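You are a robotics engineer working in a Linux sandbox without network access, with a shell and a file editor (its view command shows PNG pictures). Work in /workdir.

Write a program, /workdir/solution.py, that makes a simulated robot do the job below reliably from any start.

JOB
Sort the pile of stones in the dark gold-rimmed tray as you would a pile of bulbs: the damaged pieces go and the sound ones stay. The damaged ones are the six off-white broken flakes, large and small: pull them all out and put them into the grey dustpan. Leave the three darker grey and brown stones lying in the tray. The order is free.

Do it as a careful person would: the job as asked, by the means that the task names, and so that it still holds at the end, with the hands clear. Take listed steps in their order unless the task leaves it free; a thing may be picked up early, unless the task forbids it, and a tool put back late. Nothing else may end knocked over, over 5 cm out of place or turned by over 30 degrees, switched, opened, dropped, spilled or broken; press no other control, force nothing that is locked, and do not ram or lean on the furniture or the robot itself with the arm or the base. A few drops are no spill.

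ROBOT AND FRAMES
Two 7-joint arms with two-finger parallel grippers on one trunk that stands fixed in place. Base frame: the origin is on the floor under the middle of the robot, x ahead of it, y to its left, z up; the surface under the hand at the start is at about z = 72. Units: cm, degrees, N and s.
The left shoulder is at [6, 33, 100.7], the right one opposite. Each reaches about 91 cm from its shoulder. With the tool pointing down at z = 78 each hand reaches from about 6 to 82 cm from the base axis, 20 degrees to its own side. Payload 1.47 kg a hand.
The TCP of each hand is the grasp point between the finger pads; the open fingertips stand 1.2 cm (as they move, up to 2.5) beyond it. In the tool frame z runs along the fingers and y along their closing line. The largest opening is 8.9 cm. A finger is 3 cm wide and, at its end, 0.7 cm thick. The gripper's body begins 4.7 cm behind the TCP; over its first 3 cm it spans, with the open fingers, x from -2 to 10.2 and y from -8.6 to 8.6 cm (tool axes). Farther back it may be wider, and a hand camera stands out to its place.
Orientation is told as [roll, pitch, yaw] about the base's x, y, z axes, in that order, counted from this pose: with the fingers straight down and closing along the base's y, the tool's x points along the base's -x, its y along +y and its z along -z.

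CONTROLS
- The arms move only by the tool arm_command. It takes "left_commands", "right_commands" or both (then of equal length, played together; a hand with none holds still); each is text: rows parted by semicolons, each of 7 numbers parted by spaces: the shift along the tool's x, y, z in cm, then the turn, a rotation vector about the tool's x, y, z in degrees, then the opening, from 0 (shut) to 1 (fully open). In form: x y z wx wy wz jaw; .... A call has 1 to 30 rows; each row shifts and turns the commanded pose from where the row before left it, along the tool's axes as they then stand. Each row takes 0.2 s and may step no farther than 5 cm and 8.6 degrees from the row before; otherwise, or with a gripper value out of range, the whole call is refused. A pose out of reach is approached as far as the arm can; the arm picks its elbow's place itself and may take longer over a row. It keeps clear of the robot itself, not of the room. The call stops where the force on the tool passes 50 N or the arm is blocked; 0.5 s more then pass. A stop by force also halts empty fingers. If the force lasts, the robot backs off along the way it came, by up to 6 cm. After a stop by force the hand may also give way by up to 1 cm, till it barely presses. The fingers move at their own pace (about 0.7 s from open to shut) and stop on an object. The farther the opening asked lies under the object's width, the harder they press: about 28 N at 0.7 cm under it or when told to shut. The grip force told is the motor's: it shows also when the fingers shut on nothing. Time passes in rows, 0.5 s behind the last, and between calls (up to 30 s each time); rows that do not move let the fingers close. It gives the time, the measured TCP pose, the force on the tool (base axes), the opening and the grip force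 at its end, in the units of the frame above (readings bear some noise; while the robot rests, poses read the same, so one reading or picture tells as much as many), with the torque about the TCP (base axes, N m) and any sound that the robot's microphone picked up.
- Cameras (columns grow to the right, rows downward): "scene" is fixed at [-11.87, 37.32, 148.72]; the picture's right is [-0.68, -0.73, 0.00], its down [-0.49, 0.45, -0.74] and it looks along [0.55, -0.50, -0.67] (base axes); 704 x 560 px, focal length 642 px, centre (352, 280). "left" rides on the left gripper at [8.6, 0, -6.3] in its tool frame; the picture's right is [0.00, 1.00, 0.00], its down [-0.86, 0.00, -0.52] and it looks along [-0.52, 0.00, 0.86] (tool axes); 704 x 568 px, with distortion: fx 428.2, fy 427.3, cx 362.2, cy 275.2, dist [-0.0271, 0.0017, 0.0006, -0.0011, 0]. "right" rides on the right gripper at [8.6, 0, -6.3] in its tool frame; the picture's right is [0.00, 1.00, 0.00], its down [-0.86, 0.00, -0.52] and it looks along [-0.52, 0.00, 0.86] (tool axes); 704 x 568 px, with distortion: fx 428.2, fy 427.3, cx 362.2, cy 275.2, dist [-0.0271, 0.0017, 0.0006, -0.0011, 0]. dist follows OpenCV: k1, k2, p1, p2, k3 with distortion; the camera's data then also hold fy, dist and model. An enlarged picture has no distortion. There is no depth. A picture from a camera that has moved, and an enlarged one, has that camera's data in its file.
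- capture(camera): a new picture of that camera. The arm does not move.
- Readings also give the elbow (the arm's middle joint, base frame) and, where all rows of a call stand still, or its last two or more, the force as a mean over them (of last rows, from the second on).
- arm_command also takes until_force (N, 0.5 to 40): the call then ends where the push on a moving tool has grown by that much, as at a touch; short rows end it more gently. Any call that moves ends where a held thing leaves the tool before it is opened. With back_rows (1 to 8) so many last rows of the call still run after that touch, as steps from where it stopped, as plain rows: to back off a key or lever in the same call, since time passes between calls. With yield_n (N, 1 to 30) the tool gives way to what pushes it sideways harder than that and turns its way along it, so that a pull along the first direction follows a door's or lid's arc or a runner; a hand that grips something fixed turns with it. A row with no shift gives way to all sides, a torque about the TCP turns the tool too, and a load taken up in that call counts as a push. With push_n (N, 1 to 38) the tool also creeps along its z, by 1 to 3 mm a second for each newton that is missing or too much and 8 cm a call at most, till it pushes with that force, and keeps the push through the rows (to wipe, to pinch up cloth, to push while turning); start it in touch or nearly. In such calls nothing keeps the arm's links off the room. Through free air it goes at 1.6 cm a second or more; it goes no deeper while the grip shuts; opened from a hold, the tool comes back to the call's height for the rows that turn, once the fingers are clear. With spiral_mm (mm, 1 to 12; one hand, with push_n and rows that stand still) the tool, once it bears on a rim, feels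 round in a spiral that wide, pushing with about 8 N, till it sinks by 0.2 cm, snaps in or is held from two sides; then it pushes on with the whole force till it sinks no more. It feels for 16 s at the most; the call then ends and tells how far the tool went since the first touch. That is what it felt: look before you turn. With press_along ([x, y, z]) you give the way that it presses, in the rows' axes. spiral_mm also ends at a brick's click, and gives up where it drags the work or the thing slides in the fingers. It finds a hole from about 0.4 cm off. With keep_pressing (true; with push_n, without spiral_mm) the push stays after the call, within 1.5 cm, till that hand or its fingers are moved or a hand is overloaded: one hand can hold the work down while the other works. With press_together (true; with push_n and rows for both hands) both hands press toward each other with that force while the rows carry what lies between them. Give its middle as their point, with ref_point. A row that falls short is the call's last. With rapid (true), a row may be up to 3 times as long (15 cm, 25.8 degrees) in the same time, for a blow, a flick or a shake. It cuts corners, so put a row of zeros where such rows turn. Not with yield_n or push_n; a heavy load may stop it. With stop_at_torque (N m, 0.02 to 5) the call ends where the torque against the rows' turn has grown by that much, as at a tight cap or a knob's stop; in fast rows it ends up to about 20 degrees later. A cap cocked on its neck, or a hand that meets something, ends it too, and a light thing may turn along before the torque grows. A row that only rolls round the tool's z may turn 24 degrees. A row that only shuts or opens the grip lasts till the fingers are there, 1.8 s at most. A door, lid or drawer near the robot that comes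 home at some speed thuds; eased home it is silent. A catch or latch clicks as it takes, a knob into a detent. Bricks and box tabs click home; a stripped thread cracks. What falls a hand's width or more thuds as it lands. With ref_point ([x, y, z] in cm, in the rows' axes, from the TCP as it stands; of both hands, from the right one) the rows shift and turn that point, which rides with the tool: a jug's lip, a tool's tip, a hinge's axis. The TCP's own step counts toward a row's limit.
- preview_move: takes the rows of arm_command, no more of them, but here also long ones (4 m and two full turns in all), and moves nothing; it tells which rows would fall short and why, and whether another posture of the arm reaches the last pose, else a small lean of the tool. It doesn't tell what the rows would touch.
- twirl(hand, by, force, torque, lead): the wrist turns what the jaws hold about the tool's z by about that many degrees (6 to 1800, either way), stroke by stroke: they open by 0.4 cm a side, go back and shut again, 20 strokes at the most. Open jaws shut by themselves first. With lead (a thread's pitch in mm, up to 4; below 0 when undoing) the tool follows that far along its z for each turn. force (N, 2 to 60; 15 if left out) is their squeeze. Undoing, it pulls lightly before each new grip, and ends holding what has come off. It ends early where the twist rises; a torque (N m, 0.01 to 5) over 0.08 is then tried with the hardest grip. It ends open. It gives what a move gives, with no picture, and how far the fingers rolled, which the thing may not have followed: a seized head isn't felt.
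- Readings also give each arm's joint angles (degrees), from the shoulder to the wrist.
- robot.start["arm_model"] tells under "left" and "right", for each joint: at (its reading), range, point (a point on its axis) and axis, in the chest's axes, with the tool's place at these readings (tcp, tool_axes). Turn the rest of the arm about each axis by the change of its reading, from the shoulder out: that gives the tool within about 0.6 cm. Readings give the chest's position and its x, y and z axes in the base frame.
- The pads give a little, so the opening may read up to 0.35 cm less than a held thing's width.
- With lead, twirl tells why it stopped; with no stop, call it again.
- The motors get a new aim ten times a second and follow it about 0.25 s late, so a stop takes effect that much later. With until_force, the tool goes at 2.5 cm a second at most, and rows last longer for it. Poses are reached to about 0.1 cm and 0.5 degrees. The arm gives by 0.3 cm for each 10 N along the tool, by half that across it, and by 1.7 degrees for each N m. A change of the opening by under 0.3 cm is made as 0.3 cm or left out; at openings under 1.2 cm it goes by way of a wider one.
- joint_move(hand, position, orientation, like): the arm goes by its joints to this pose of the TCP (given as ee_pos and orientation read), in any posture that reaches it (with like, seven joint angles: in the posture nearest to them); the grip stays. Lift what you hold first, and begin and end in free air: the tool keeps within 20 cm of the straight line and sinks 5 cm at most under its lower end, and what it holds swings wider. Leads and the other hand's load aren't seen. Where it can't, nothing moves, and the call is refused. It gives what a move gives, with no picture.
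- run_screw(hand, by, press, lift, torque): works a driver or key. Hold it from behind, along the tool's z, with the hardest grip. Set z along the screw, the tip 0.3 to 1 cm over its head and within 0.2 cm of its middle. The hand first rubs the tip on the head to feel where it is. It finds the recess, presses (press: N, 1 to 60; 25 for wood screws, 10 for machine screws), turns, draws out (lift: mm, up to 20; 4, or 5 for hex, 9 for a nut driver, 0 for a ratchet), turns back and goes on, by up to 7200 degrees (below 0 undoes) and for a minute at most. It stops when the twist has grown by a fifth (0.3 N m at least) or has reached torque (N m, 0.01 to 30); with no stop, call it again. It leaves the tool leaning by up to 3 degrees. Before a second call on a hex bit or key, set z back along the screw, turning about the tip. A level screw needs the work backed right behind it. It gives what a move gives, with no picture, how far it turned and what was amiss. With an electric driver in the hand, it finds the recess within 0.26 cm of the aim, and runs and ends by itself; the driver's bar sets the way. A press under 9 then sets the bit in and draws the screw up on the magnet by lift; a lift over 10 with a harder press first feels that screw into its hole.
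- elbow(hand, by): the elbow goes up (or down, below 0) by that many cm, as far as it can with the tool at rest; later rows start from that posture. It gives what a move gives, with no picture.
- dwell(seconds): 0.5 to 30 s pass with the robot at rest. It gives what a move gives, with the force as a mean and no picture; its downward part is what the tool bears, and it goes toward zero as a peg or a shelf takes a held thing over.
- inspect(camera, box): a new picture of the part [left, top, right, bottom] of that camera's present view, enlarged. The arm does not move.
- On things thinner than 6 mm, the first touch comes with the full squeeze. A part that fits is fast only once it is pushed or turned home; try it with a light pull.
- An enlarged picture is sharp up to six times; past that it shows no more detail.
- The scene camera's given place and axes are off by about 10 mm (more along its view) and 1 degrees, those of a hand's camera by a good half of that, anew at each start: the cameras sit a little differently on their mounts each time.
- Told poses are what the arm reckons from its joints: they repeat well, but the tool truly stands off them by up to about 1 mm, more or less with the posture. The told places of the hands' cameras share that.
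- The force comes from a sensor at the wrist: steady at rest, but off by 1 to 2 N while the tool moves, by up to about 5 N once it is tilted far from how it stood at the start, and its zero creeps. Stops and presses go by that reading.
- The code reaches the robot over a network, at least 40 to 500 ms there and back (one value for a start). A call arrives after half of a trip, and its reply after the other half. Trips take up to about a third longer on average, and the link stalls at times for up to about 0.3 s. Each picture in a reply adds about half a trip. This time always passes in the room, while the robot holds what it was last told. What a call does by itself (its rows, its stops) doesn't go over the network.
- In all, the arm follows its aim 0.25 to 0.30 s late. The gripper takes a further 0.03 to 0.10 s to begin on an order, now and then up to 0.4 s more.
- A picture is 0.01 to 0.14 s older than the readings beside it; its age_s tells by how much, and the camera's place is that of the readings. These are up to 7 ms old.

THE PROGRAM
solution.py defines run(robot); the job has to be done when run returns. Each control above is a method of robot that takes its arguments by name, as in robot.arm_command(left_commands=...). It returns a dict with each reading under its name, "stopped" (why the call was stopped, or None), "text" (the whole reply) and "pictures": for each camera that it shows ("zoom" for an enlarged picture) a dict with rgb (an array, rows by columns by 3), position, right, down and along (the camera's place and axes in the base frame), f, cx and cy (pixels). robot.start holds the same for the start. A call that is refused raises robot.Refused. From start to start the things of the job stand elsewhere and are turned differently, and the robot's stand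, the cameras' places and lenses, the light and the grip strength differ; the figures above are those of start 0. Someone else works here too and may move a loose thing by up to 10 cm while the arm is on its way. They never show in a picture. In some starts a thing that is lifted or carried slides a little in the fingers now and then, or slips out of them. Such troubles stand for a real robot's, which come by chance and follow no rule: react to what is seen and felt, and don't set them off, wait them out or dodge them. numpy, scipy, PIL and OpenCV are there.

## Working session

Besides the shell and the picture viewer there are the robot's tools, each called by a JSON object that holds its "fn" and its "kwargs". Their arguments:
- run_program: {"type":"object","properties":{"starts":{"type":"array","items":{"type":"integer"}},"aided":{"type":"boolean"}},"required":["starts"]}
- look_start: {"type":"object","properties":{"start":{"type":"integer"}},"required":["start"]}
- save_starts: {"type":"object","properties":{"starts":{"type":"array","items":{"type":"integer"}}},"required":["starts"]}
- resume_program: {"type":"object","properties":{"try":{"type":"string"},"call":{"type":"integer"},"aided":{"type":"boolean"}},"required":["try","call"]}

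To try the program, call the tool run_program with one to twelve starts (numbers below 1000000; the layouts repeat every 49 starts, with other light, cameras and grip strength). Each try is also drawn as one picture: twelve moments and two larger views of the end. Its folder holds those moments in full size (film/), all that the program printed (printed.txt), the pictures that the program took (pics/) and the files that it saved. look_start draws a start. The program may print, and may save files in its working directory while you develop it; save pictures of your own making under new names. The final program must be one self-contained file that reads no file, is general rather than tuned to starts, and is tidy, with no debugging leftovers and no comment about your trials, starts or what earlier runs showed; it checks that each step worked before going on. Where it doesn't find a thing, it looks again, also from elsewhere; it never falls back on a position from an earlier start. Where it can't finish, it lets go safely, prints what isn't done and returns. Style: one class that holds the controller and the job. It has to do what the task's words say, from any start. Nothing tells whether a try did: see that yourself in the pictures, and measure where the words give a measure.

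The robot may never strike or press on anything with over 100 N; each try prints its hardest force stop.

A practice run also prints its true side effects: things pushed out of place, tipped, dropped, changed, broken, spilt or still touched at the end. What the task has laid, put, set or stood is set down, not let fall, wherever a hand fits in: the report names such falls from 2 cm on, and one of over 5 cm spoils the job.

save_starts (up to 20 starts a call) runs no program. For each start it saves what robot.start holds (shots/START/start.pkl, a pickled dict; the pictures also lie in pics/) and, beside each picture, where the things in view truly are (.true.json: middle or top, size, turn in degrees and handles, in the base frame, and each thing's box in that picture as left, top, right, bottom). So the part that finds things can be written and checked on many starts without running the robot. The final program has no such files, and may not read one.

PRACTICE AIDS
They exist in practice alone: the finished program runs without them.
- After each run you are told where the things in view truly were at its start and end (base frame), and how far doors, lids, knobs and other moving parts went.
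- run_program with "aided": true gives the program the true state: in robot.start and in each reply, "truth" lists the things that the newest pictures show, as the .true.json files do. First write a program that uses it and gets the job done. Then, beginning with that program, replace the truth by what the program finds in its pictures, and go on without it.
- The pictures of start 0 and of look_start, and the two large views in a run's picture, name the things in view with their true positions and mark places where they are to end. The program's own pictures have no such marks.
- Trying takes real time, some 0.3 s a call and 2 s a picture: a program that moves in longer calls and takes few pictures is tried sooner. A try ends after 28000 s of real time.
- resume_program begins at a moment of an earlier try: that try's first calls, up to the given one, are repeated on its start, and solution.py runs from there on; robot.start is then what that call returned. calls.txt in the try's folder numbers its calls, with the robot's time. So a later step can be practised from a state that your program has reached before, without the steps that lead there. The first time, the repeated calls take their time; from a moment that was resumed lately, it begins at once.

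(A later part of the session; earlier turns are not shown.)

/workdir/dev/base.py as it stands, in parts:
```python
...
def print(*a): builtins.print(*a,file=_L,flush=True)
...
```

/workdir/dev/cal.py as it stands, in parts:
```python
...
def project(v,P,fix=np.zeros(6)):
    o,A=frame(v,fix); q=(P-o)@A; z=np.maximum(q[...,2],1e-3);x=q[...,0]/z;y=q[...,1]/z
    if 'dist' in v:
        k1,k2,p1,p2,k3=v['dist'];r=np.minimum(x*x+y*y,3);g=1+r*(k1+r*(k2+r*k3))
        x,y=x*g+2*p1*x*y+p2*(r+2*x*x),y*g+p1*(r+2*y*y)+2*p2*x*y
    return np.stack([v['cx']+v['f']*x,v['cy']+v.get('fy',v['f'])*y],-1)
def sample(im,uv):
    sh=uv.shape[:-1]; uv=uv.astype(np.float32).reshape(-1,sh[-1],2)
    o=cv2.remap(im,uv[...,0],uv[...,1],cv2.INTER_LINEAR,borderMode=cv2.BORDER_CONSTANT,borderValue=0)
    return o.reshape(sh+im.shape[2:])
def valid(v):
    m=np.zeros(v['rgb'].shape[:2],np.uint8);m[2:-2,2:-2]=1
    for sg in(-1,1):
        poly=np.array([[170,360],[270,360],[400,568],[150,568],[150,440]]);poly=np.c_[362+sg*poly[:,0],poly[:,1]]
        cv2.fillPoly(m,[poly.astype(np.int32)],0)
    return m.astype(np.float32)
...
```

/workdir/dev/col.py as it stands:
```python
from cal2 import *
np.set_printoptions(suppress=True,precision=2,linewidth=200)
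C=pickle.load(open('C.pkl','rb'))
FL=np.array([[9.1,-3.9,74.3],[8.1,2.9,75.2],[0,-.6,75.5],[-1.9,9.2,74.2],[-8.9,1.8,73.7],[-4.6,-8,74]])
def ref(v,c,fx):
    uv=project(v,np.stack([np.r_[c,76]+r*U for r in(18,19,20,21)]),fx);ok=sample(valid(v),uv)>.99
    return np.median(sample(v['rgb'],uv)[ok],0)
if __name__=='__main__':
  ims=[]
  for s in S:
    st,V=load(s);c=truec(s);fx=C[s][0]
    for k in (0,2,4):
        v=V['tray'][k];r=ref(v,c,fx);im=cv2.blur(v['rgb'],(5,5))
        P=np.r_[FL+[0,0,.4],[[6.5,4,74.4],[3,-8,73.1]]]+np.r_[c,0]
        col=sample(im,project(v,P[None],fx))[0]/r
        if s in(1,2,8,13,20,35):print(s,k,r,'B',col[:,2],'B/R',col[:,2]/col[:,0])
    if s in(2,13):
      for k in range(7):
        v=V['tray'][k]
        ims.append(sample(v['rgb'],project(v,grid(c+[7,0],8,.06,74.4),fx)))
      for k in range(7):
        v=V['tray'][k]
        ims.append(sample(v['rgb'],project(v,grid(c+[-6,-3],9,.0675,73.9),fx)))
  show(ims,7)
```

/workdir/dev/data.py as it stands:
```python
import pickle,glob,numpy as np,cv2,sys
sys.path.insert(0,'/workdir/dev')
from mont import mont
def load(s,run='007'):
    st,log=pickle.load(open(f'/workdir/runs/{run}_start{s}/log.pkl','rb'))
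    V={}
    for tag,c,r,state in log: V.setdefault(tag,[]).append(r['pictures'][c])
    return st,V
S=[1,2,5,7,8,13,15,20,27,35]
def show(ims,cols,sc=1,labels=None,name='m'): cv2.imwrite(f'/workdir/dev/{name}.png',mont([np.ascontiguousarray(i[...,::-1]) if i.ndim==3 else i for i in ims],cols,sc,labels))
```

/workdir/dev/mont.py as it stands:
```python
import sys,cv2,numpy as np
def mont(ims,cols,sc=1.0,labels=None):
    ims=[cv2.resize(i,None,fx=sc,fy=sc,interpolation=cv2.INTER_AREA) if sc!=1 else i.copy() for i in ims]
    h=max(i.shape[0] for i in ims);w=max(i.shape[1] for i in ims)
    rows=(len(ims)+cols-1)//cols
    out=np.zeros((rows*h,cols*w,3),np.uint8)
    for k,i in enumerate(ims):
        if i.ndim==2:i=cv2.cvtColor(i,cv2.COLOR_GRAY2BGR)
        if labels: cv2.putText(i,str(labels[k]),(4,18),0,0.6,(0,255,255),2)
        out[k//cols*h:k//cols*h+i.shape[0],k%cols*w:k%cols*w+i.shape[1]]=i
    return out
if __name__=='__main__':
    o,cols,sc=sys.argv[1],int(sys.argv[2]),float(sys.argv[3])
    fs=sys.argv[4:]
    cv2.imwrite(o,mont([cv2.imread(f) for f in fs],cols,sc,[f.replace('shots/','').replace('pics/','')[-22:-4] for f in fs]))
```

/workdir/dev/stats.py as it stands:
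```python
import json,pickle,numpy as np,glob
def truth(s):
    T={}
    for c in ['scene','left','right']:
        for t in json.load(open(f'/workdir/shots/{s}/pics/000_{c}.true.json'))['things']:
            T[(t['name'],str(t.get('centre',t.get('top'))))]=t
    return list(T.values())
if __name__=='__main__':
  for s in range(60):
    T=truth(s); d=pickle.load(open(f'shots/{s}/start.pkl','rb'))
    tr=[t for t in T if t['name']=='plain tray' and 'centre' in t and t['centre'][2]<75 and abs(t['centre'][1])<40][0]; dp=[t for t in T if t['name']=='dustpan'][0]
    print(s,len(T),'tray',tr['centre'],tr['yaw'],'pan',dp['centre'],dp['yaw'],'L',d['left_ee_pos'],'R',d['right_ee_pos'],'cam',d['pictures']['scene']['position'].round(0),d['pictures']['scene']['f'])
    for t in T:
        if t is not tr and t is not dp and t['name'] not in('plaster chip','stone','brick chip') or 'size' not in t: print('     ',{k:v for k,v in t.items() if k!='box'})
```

View /workdir/dev/m.png

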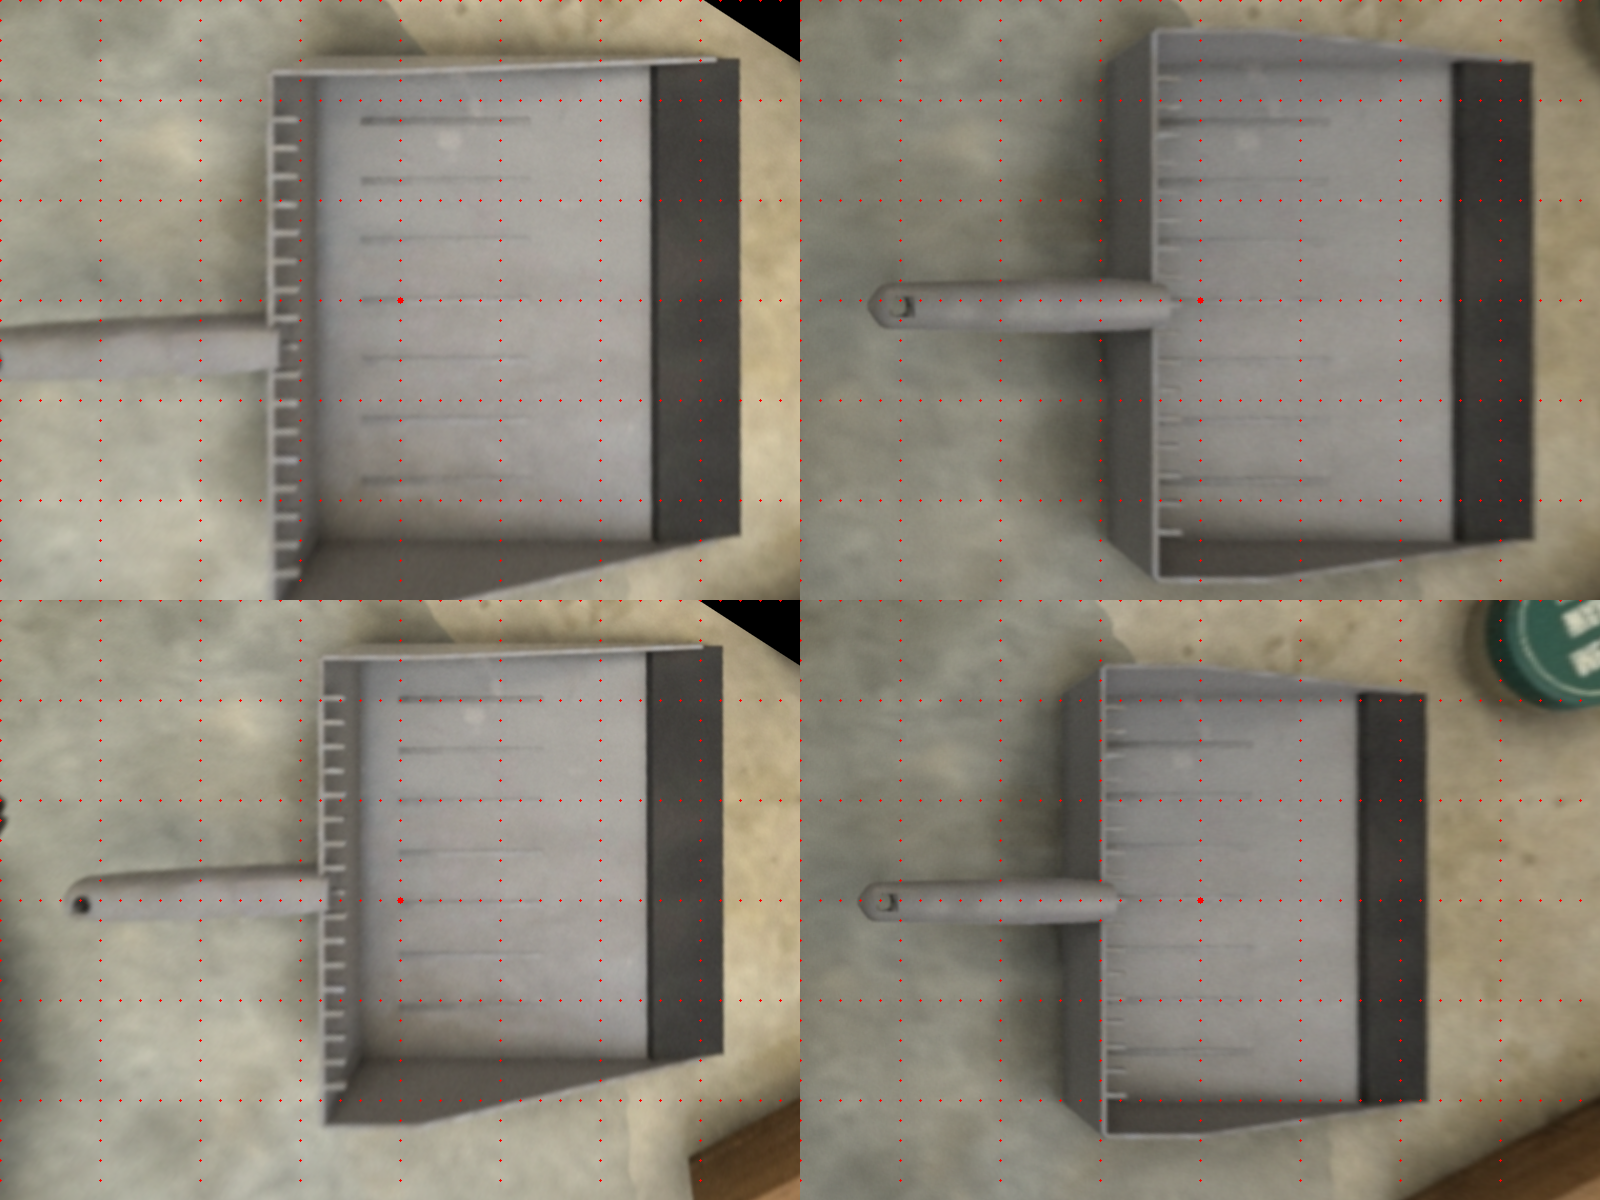

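```bash
cd /workdir/dev && cat > loc.py <<'E'
from col import *
from stats import truth
def line(a,b,n,k): return np.linspace(a,b,k),np.tile(n,(k,1)).astype(float)
ring=U[::5,:2]
def tray_model(d):
    return [(76.1,1,.25,1,ring*(16.05-min(d,.5)),ring*(16.05+1.5*d)),(76.1,1,.25,.5,ring*15.6,ring*(15-d))]+([(76.1,0,.5,.5,ring*17.5,ring*14.2)] if d>.5 else [])
def pan_model(d):
    y=np.linspace(-10.5,10.5,10);o=np.ones(10);x=np.array([9.6,10.6,11.6]*2);sg=np.repeat([1,-1],3)
    hx=np.tile(np.linspace(-19,-12,3),2);fx=np.tile([-4,1,6],2)
    return [(72.2,0,.5,1,np.c_[o*12.8+d,y],np.c_[o*12.8-d,y]),(72.4,0,.5,1,np.c_[o*8.5-d,y],np.c_[o*8.5+d,y]),
      (72.4,0,.5,1,np.c_[x,sg*(12+d)],np.c_[x,sg*(12-d)]),
      (77,1,.08,.5,np.c_[hx,sg*3],np.c_[hx,0*sg]),(75,1,.08,1,np.c_[fx,sg*15],np.c_[fx,9*sg])]
def feat(v):
    if 'ft' not in v:
        l=np.log(cv2.GaussianBlur(v['rgb'].astype(np.float32),(0,0),1)+8)
        v['ft']=np.dstack([l[...,1],l[...,0]-l[...,2],valid(v) if 'dist' in v else np.ones(l.shape[:2],np.float32)])
    return v['ft']
def match(V,model,c,half,res,yaws):
    m=int(22/res);n=[int(h/res) for h in half]
    X,Y=np.meshgrid(*[c[i]+res*np.arange(-n[i]-m,n[i]+m+1) for i in(0,1)],indexing='ij')
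    O={z:np.stack([sample(feat(v),project(v,np.dstack([X,Y,0*X+z]),v.get('fix',np.zeros(6)))) for v in V]).transpose(3,0,1,2).copy() for z in {e[0] for e in model}}
    best=(-9,)
    for yaw in yaws:
        R=Rot.from_rotvec([0,0,np.radians(yaw)]).as_matrix()[:2,:2];tot=0
        for z,ch,cap,w,A,B in model:
            sm=0;ct=0
            for a,b in zip(*[np.rint(P@R.T/res).astype(int)+m for P in(A,B)]):
                a,b=[O[z][:,:,p[0]:p[0]+2*n[0]+1,p[1]:p[1]+2*n[1]+1] for p in(a,b)]
                ok=a[2]*b[2]>.99;sm+=(np.clip((a[ch]-b[ch])/cap,-1,1)*ok).sum(0);ct+=ok.sum(0)
            tot+=w*sm/np.maximum(ct,.8*len(A))
        tot/=sum(e[3] for e in model);i,j=np.unravel_index(tot.argmax(),tot.shape)
        best=max(best,(tot[i,j],X[i+m,j+m],Y[i+m,j+m],yaw))
    return np.array(best)
if __name__=='__main__':
  for s in range(60):
    T=truth(s);d=pickle.load(open(f'/workdir/shots/{s}/start.pkl','rb'))
    f=[t for t in T if t.get('size')==[11.5,4.0,1.4]][0]['centre'];c=np.array([f[0],f[1]+.6]);dp=[t for t in T if t['name']=='dustpan'][0]
    a=np.radians(dp['yaw']);pc=np.array(dp['centre'][:2])+4.1*np.array([np.cos(a),np.sin(a)])
    V=[d['pictures']['scene']];t=time.time()
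    r=match(V,tray_model(.8),(50,0),(28,60),.5,[0]);t1=time.time()
    p=match(V,pan_model(1.5),(50,0),(30,65),1.,range(0,360,8))
    print(s,'tray %.2f'%r[0],r[1:3]-c,'pan %.2f'%p[0],p[1:3]-pc,(p[3]-dp['yaw']+180)%360-180,'%.1f %.1f'%(t1-t,time.time()-t1))
E
python loc.py
```

```text
0 tray 0.79 [0.  0.5] pan 0.89 [-2.27 21.82] 176.0 0.0 0.0
1 tray 0.76 [-0.5  2. ] pan 0.91 [-0.77  1.9 ] 1.0 0.0 0.0
2 tray 0.86 [ 0.5 -0.5] pan 0.92 [-0.7  -1.21] -4.0 0.0 0.0
3 tray 0.82 [2.5 2.5] pan 0.94 [1.04 3.14] 1.0 0.0 0.0
4 tray 0.73 [-1.  2.] pan 0.97 [-0.7  1.4] -3.0 0.0 0.0
5 tray 0.64 [-2.5 -1.5] pan 0.96 [-1.6 -2.9] 3.0 0.0 0.0
6 tray 0.80 [1.5 1.5] pan 0.95 [2.59 2.39] -1.0 0.0 0.0
7 tray 0.79 [0.  0.5] pan 0.86 [0.26 1.2 ] 0.0 0.0 0.0
8 tray 0.82 [ 0.5 -1.5] pan 0.88 [-0.11 -1.55] -4.0 0.0 0.0
9 tray 0.83 [2.5 0.5] pan 0.89 [1.75 0.85] -4.0 0.0 0.0
10 tray 0.78 [ 1. -2.] pan 0.92 [ 0.38 -0.86] 1.0 0.0 0.0
11 tray 0.78 [0.5 1. ] pan 0.95 [0.89 0.79] -1.0 0.0 0.0
12 tray 0.52 [1.5 0.5] pan 0.92 [ 1.84 -0.15] 4.0 0.0 0.0
13 tray 0.66 [-2.5  1. ] pan 0.87 [-1.32 -0.08] -2.0 0.0 0.0
14 tray 0.81 [-0.5  0.5] pan 0.88 [-1.36  0.13] 4.0 0.0 0.0
15 tray 0.84 [-1.  -0.5] pan 0.94 [-0.38 -0.97] 3.0 0.0 0.0
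16 tray 0.78 [-1. -2.] pan 0.86 [-0.22 -0.63] 2.0 0.0 0.0
17 tray 0.73 [-1.   1.5] pan 0.96 [-1.01  1.49] 1.0 0.0 0.0
18 tray 0.68 [0. 0.] pan 0.89 [ 0.4 -1.2] 2.0 0.0 0.0
19 tray 0.74 [0.  0.5] pan 0.88 [-0.09 -0.09] -3.0 0.0 0.0
20 tray 0.78 [-2.5 -0.5] pan 0.72 [-1.68 -0.02] 1.0 0.0 0.0
21 tray 0.77 [-1.  0.] pan 0.89 [-0.14 -2.04] 1.0 0.0 0.0
22 tray 0.78 [-0.5  0. ] pan 0.94 [-1.42  0.11] 3.0 0.0 0.0
23 tray 0.80 [ 0.5 -2. ] pan 0.73 [-1.31 -0.25] 84.0 0.0 0.0
24 tray 0.82 [-0.5 -1. ] pan 0.92 [-0.58 -1.36] 3.0 0.0 0.0
25 tray 0.77 [-2. -1.] pan 0.93 [-3.31 -1.92] -3.0 0.0 0.0
26 tray 0.46 [ 4.  -3.5] pan 0.92 [ 3.08 -1.98] -4.0 0.0 0.0
27 tray 0.82 [-1.  0.] pan 0.71 [0.66 0.32] 1.0 0.0 0.0
28 tray 0.84 [-0.5 -1.5] pan 0.93 [-0.75 -1.05] -2.0 0.0 0.0
29 tray 0.88 [ 2.  -0.5] pan 0.87 [ 1.33 -1.94] 2.0 0.0 0.0
30 tray 0.77 [-1.5 -1. ] pan 0.70 [ -2.56 -24.4 ] -180.0 0.0 0.0
31 tray 0.76 [-0.5 -0.5] pan 0.93 [-0.64 -1.6 ] 0.0 0.0 0.0
32 tray 0.81 [-0.5  0.5] pan 0.90 [ 0.1 -0. ] 3.0 0.0 0.0
33 tray 0.85 [1.5 2. ] pan 0.89 [0.31 0.89] -3.0 0.0 0.0
34 tray 0.82 [-1.   1.5] pan 0.94 [-0.28  0.88] 1.0 0.0 0.0
35 tray 0.71 [-1.  2.] pan 0.94 [-1.75  0.99] 2.0 0.0 0.0
36 tray 0.79 [ 0.  -2.5] pan 0.90 [ 1.21 -1.31] 3.0 0.0 0.0
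37 tray 0.87 [0.  0.5] pan 0.92 [-0.81  0.42] 0.0 0.0 0.1
38 tray 0.55 [ 3.  -1.5] pan 0.65 [ 3.95 -0.84] 5.0 0.0 0.0
39 tray 0.64 [-1.   0.5] pan 0.68 [-0.4   0.78] -3.0 0.0 0.0
40 tray 0.73 [ 2. -2.] pan 0.91 [ 0.41 -1.22] 3.0 0.0 0.0
41 tray 0.68 [ 0.5 -2.5] pan 0.93 [ 1.53 -3.12] 0.0 0.0 0.0
42 tray 0.79 [1.5 2.5] pan 0.90 [0.79 3.41] 1.0 0.0 0.0
43 tray 0.81 [0. 0.] pan 0.98 [0.2 0.4] 0.0 0.0 0.0
44 tray 0.86 [ 0.5 -2. ] pan 0.89 [-0.08 -2.47] 3.0 0.0 0.1
45 tray 0.81 [-0.5  0.5] pan 0.93 [-0.8  0.1] 3.0 0.0 0.0
46 tray 0.76 [1.  2.5] pan 0.96 [0.01 2.91] -1.0 0.0 0.0
47 tray 0.82 [ 2.  -2.5] pan 0.94 [ 1.89 -2.51] -1.0 0.0 0.0
48 tray 0.63 [-3.5  1.5] pan 0.89 [-2.01  1.5 ] 2.0 0.0 0.0
49 tray 0.87 [1.5 1.5] pan 0.84 [2.73 1.82] 0.0 0.0 0.0
50 tray 0.77 [2. 2.] pan 0.93 [1.23 1.9 ] 1.0 0.0 0.0
51 tray 0.84 [-1.   0.5] pan 0.89 [-0.7   0.79] -4.0 0.0 0.0
52 tray 0.80 [-0.5  1.5] pan 0.96 [-0.96  1.14] 1.0 0.0 0.0
53 tray 0.84 [1. 0.] pan 0.91 [1.3 0.4] -3.0 0.0 0.0
54 tray 0.84 [1.5 0.5] pan 0.91 [1.4 1.1] 3.0 0.0 0.0
55 tray 0.84 [3.5 2. ] pan 0.93 [2.59 2.39] -1.0 0.0 0.0
56 tray 0.60 [ 0.5 -0.5] pan 0.93 [ 0.26 -1.8 ] 0.0 0.0 0.0
57 tray 0.80 [-1.5 -1.5] pan 0.90 [-1.11 -2.55] 4.0 0.0 0.0
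58 tray 0.73 [ 0.5 -2.5] pan 0.93 [-0.25 -2.15] 4.0 0.0 0.0
59 tray 0.80 [ 0. -2.] pan 0.88 [-0.62 -1.86] 1.0 0.0 0.0
```

```bash
cd /workdir/dev && python - <<'E'
import re
s=open('loc.py').read()
s=s.replace("""(77,1,.08,.5,np.c_[hx,sg*3],np.c_[hx,0*sg]),(75,1,.08,1,np.c_[fx,sg*15],np.c_[fx,9*sg])]""","""(77,1,.14,.5,np.c_[hx,sg*3],np.c_[hx,0*sg]),(75,1,.14,1,np.c_[fx,sg*15],np.c_[fx,10.5*sg]),(72.2,1,.14,1,np.c_[o*15,y],np.c_[o*7,y])]""")
s=s.replace("""        tot/=sum(e[3] for e in model);i""","""        tot/=sum(e[3] for e in model)
        if ex is not None and abs((yaw-ex[2]+180)%360-180)<25: tot[np.hypot(X-ex[0],Y-ex[1])[m:-m,m:-m]<6]=-1
        i""").replace("res,yaws):","res,yaws,ex=None):")
s=s[:s.index("    print(s,'tray")]+"""    r2=match(V,tray_model(.8),(50,0),(28,60),.5,[0],r[1:]);p2=match(V,pan_model(1.5),(50,0),(30,65),1.,range(0,360,8),p[1:])
    if r[0]-r2[0]<.35 or p[0]-p2[0]<.25 or abs((p[3]-dp['yaw']+180)%360-180)>8: print(s,'tray %.2f'%r[0],r[1:3]-c,r2,'pan %.2f'%p[0],p[1:3]-pc,(p[3]-dp['yaw']+180)%360-180,p2)
"""
open('loc.py','w').write(s)
E
time python loc.py; python -c "
from data import *
show([pickle.load(open(f'/workdir/shots/{s}/start.pkl','rb'))['pictures']['scene']['rgb'] for s in (23,30,38,26,12,39)],3,.7)"
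```

```text
0 tray 0.79 [0.  0.5] [ 0.17 64.   21.5   0.  ] pan 0.81 [-0.27  0.82] 0.0 [  0.73  36.   -22.   280.  ]
1 tray 0.76 [-0.5  2. ] [ 0.14 62.5  25.    0.  ] pan 0.73 [-0.77  0.9 ] 1.0 [ 0.58 51.   46.   40.  ]
3 tray 0.82 [2.5 2.5] [ 0.17 64.5  16.5   0.  ] pan 0.78 [1.04 3.14] 1.0 [ 0.59 40.   16.    8.  ]
4 tray 0.73 [-1.  2.] [ 0.17 64.   60.    0.  ] pan 0.81 [-0.7  1.4] -3.0 [ 0.65 37.   17.    0.  ]
5 tray 0.64 [-2.5 -1.5] [ 0.19 65.5  16.    0.  ] pan 0.86 [-1.6 -3.9] 3.0 [  0.67  54.   -34.   240.  ]
6 tray 0.80 [1.5 1.5] [ 0.18 53.5  57.    0.  ] pan 0.80 [2.59 0.39] -1.0 [ 0.66 65.   29.    8.  ]
8 tray 0.82 [ 0.5 -1.5] [ 0.21 48.5  53.5   0.  ] pan 0.72 [-0.11 -1.55] -4.0 [ 0.62 32.   53.   40.  ]
9 tray 0.83 [2.5 0.5] [ 0.15 69.   18.    0.  ] pan 0.78 [1.75 0.85] -4.0 [  0.6  45.   23.  344. ]
10 tray 0.78 [ 1. -2.] [ 0.21 65.   60.    0.  ] pan 0.83 [ 0.38 -0.86] 1.0 [ 0.6 42.  18.   0. ]
11 tray 0.78 [0.5 1. ] [ 0.2 67.  58.5  0. ] pan 0.85 [-0.11 -0.21] -1.0 [ 0.63 61.   52.   88.  ]
12 tray 0.52 [1.5 0.5] [  0.18  34.   -36.     0.  ] pan 0.89 [ 1.84 -0.15] 4.0 [  0.66  40.   -32.    48.  ]
13 tray 0.66 [-2.5  1. ] [ 0.24 58.   58.5   0.  ] pan 0.84 [-1.32 -0.08] -2.0 [ 0.66 64.   43.   96.  ]
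15 tray 0.84 [-1.  -0.5] [ 0.19 27.   22.    0.  ] pan 0.82 [-0.38 -0.97] 3.0 [  0.67  38.   -21.   256.  ]
16 tray 0.78 [-1. -2.] [ 0.16 49.   52.    0.  ] pan 0.74 [-0.22 -0.63] 2.0 [  0.56  46.     6.   152.  ]
17 tray 0.73 [-1.   1.5] [ 0.18 60.5  14.5   0.  ] pan 0.80 [-1.01  0.49] 1.0 [  0.61  51.   -24.   208.  ]
18 tray 0.68 [0. 0.] [ 0.22 58.5  56.5   0.  ] pan 0.88 [ 0.4 -1.2] 2.0 [  0.66  37.   -39.   184.  ]
19 tray 0.74 [0.  0.5] [ 0.21 69.   40.    0.  ] pan 0.83 [-0.09 -0.09] -3.0 [  0.62  37.    10.   352.  ]
20 tray 0.78 [-2.5 -0.5] [ 0.16 46.   47.5   0.  ] pan 0.67 [-1.68 -1.02] 1.0 [ 0.65 53.   50.   88.  ]
22 tray 0.78 [-0.5  0. ] [ 0.17 53.5  13.5   0.  ] pan 0.81 [-0.42  0.11] 3.0 [ 0.64 64.   36.    8.  ]
23 tray 0.80 [ 0.5 -2. ] [ 0.22 72.5  30.5   0.  ] pan 0.64 [-1.31 -0.25] 84.0 [ 0.62 34.   12.    8.  ]
24 tray 0.82 [-0.5 -1. ] [ 0.18 62.5  18.5   0.  ] pan 0.87 [-0.58 -1.36] 3.0 [  0.65  58.   -31.   280.  ]
26 tray 0.46 [ 4.  -3.5] [ 0.19 77.   16.    0.  ] pan 0.85 [ 3.08 -1.98] -4.0 [  0.63  58.   -35.   248.  ]
27 tray 0.82 [-1.  0.] [ 0.19 55.    6.5   0.  ] pan 0.73 [0.66 0.32] 1.0 [  0.59  70.     3.   168.  ]
30 tray 0.77 [-1.5 -1. ] [ 0.19 55.5  27.    0.  ] pan 0.72 [-1.56 -2.4 ] 4.0 [  0.61  27.   -30.   272.  ]
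32 tray 0.81 [-0.5  0.5] [ 0.18 62.5   9.    0.  ] pan 0.86 [ 0.1 -0. ] 3.0 [  0.66  53.   -30.   232.  ]
33 tray 0.85 [1.5 2. ] [ 0.17 57.5  15.    0.  ] pan 0.82 [0.31 0.89] -3.0 [  0.66  67.   -27.   272.  ]
34 tray 0.82 [-1.   1.5] [ 0.16 64.   11.5   0.  ] pan 0.74 [-0.28  1.88] 1.0 [  0.54  78.    32.   232.  ]
35 tray 0.71 [-1.  2.] [ 0.17 58.   60.    0.  ] pan 0.77 [-1.75  0.99] 2.0 [ 0.65 42.   21.    0.  ]
36 tray 0.79 [ 0.  -2.5] [ 0.2 70.  48.   0. ] pan 0.79 [ 1.21 -1.31] 3.0 [ 0.64 35.   14.    0.  ]
37 tray 0.87 [0.  0.5] [ 0.21 56.   19.5   0.  ] pan 0.77 [-0.81  0.42] 0.0 [  0.53  46.    19.   288.  ]
38 tray 0.55 [ 3.  -1.5] [ 0.29 52.   50.    0.  ] pan 0.69 [3.95 0.16] 5.0 [  0.62  56.    28.   312.  ]
39 tray 0.64 [-1.   0.5] [ 0.23 63.5  19.    0.  ] pan 0.68 [-0.4  -0.22] -3.0 [ 0.62 54.   41.   96.  ]
40 tray 0.73 [ 2. -2.] [ 0.16 66.    7.5   0.  ] pan 0.77 [ 0.41 -1.22] 3.0 [  0.63  57.   -25.   192.  ]
42 tray 0.79 [1.5 2.5] [ 0.19 55.5  16.    0.  ] pan 0.83 [0.79 3.41] 1.0 [  0.59  47.    -7.   120.  ]
43 tray 0.81 [0. 0.] [ 0.2 54.  44.   0. ] pan 0.83 [ 0.2 -0.6] 0.0 [  0.66  54.   -20.   280.  ]
44 tray 0.86 [ 0.5 -2. ] [ 0.19 50.5  11.    0.  ] pan 0.81 [-0.08 -2.47] 3.0 [  0.67  53.   -33.   264.  ]
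46 tray 0.76 [1.  2.5] [ 0.18 60.5  22.    0.  ] pan 0.82 [0.01 1.91] -1.0 [  0.7  52.  -24.  224. ]
48 tray 0.63 [-3.5  1.5] [ 0.23 70.   28.    0.  ] pan 0.82 [-2.01  0.5 ] 2.0 [  0.57  34.   -26.   296.  ]
49 tray 0.87 [1.5 1.5] [ 0.17 29.   16.    0.  ] pan 0.77 [2.73 1.82] 0.0 [  0.64  36.   -20.   272.  ]
50 tray 0.77 [2. 2.] [ 0.2 66.5 28.   0. ] pan 0.74 [2.23 0.9 ] 1.0 [  0.55  48.    14.   176.  ]
52 tray 0.80 [-0.5  1.5] [ 0.2 77.5 14.5  0. ] pan 0.83 [-0.96  0.14] 1.0 [  0.67  58.   -25.   288.  ]
53 tray 0.84 [1. 0.] [ 0.19 51.   16.5   0.  ] pan 0.75 [1.3 0.4] -3.0 [  0.62  42.   -25.   216.  ]
54 tray 0.84 [1.5 0.5] [ 0.19 34.5  18.    0.  ] pan 0.83 [1.4 1.1] 3.0 [  0.65  58.   -29.   240.  ]
57 tray 0.80 [-1.5 -1.5] [ 0.19 49.5   7.    0.  ] pan 0.74 [-1.11 -2.55] 4.0 [  0.63  41.   -34.   288.  ]
58 tray 0.73 [ 0.5 -2.5] [ 0.22 63.5  58.5   0.  ] pan 0.79 [ 0.75 -2.15] 4.0 [ 0.72 57.   45.   80.  ]
59 tray 0.80 [ 0. -2.] [ 0.17 68.   12.    0.  ] pan 0.75 [ 0.38 -1.86] 1.0 [  0.53  49.    12.   288.  ]
real	0m8.998s
user	0m9.055s
sys	0m0.144s
```

View /workdir/dev/m.png

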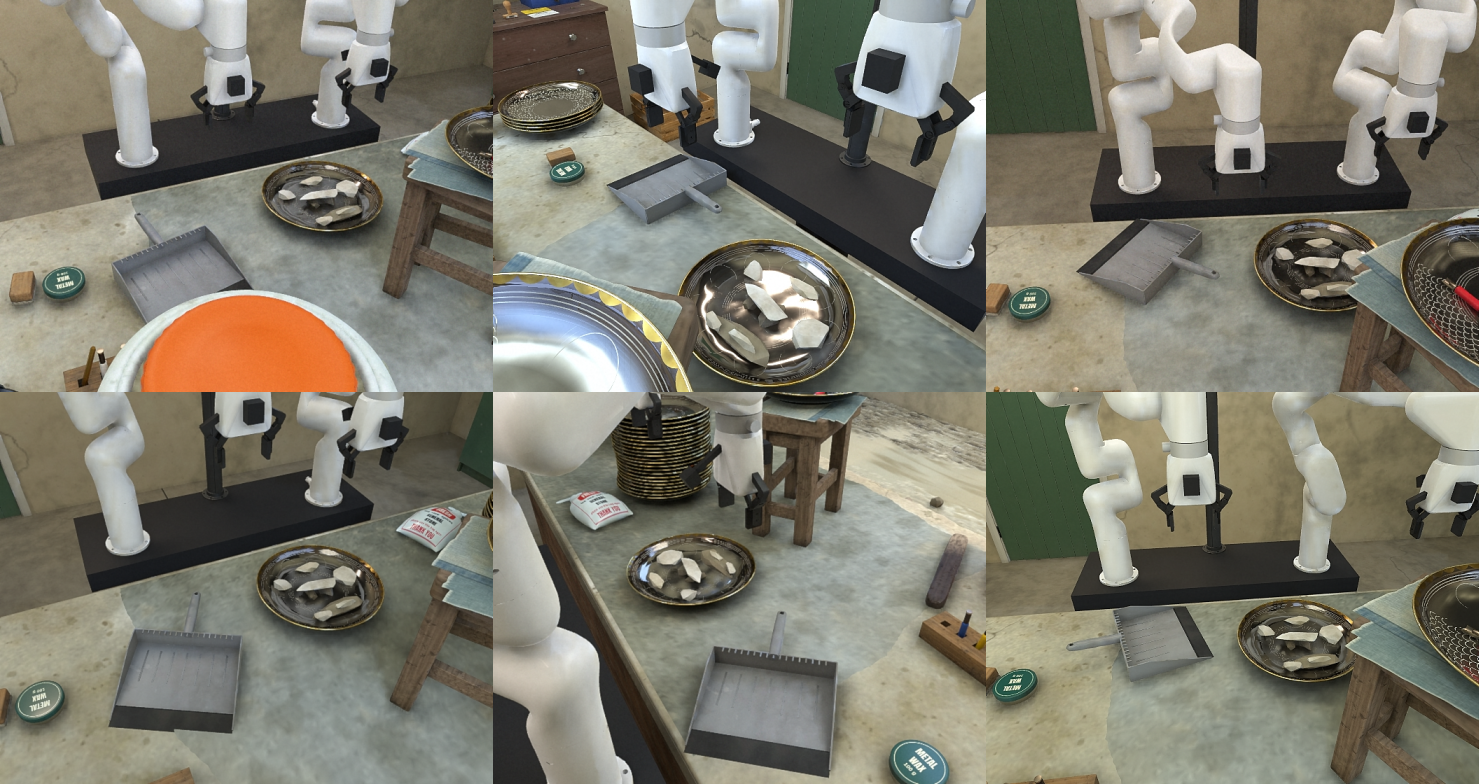

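```bash
cd /workdir && python - <<'E'
import pickle,numpy as np
np.set_printoptions(suppress=True,precision=1,linewidth=200)
D=[pickle.load(open(f'shots/{s}/start.pkl','rb')) for s in range(0,60)]
for k in('left_ee_pos','right_ee_pos','left_orientation','right_orientation','right_joint angles','left_joint angles','chest position'):
    a=np.array([d[k] for d in D]);print(k,a.min(0),a.max(0))
a=np.array([d['arm_model']['right']['point'][0] for d in D]);print(a.min(0),a.max(0))
E
ls runs/008_start0/pics; cat runs/008_start0/pics/*right.json | head -c 700; echo; head -5 runs/008_start0/calls.txt | cut -c1-250
```

```text
left_ee_pos [35.2 13.3 99.5] [ 56.5  45.9 110.5]
right_ee_pos [ 36.3 -21.2  99.5] [ 53.9  -2.9 110.5]
left_orientation [-0.2 -0.2 -0.2] [0.1 0.2 0.1]
right_orientation [-0.2 -0.1 -0.3] [0.3 0.1 0.1]
right_joint angles [   5.1  -34.6  -65.2   84.   -31.4   67.8 -150.5] [  95.2   14.    26.8  123.6    0.7   87.1 -135.2]
left_joint angles [ -89.5  -57.4 -116.2   96.9  -47.7   68.9 -165.5] [110.5  66.9  98.4 130.6  58.  104.5 162.3]
chest position [ -0.   -0.  100.7] [  0.    0.  100.7]
[  6. -33.   0.] [  6. -33.   0.]
000_left.json
000_left.png
000_right.json
000_right.png
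000_scene.json
000_scene.png
013_right.json
013_right.png
027_right.json
027_right.png
041_right.json
041_right.png
{"position": [29.09, -10.29, 113.19], "right": [0.0002, 1.0, 0.0003], "down": [0.8547, -0.0003, 0.5191], "along": [0.5191, 0.0001, -0.8547], "f": 428.2, "cx": 362.2, "cy": 275.2, "fy": 427.3, "dist": [-0.0271, 0.0017, 0.0006, -0.0011, 0], "model": "radial", "age_s": 0.027}{"position": [60.01, 15.42, 84.52], "right": [0.8967, -0.2015, -0.3942], "down": [-0.0391, -0.923, 0.3829], "along": [-0.4409, -0.3279, -0.8355], "f": 428.2, "cx": 362.2, "cy": 275.2, "fy": 427.3, "dist": [-0.0271, 0.0017, 0.0006, -0.0011, 0], "model": "radial", "age_s": 0.048}{"position": [42.96, 30.91, 84.57], "right": [1.0, 0.0057, 0.0015], "down": [0.0042, -0.8566, 0.516], "along": [0.0042, -0.516, -0.8566], "f": 428.2,
1 1.9 s arm_command
2 6.3 s joint_move
3 9.0 s arm_command
4 10.2 s arm_command
5 12.7 s arm_command
```

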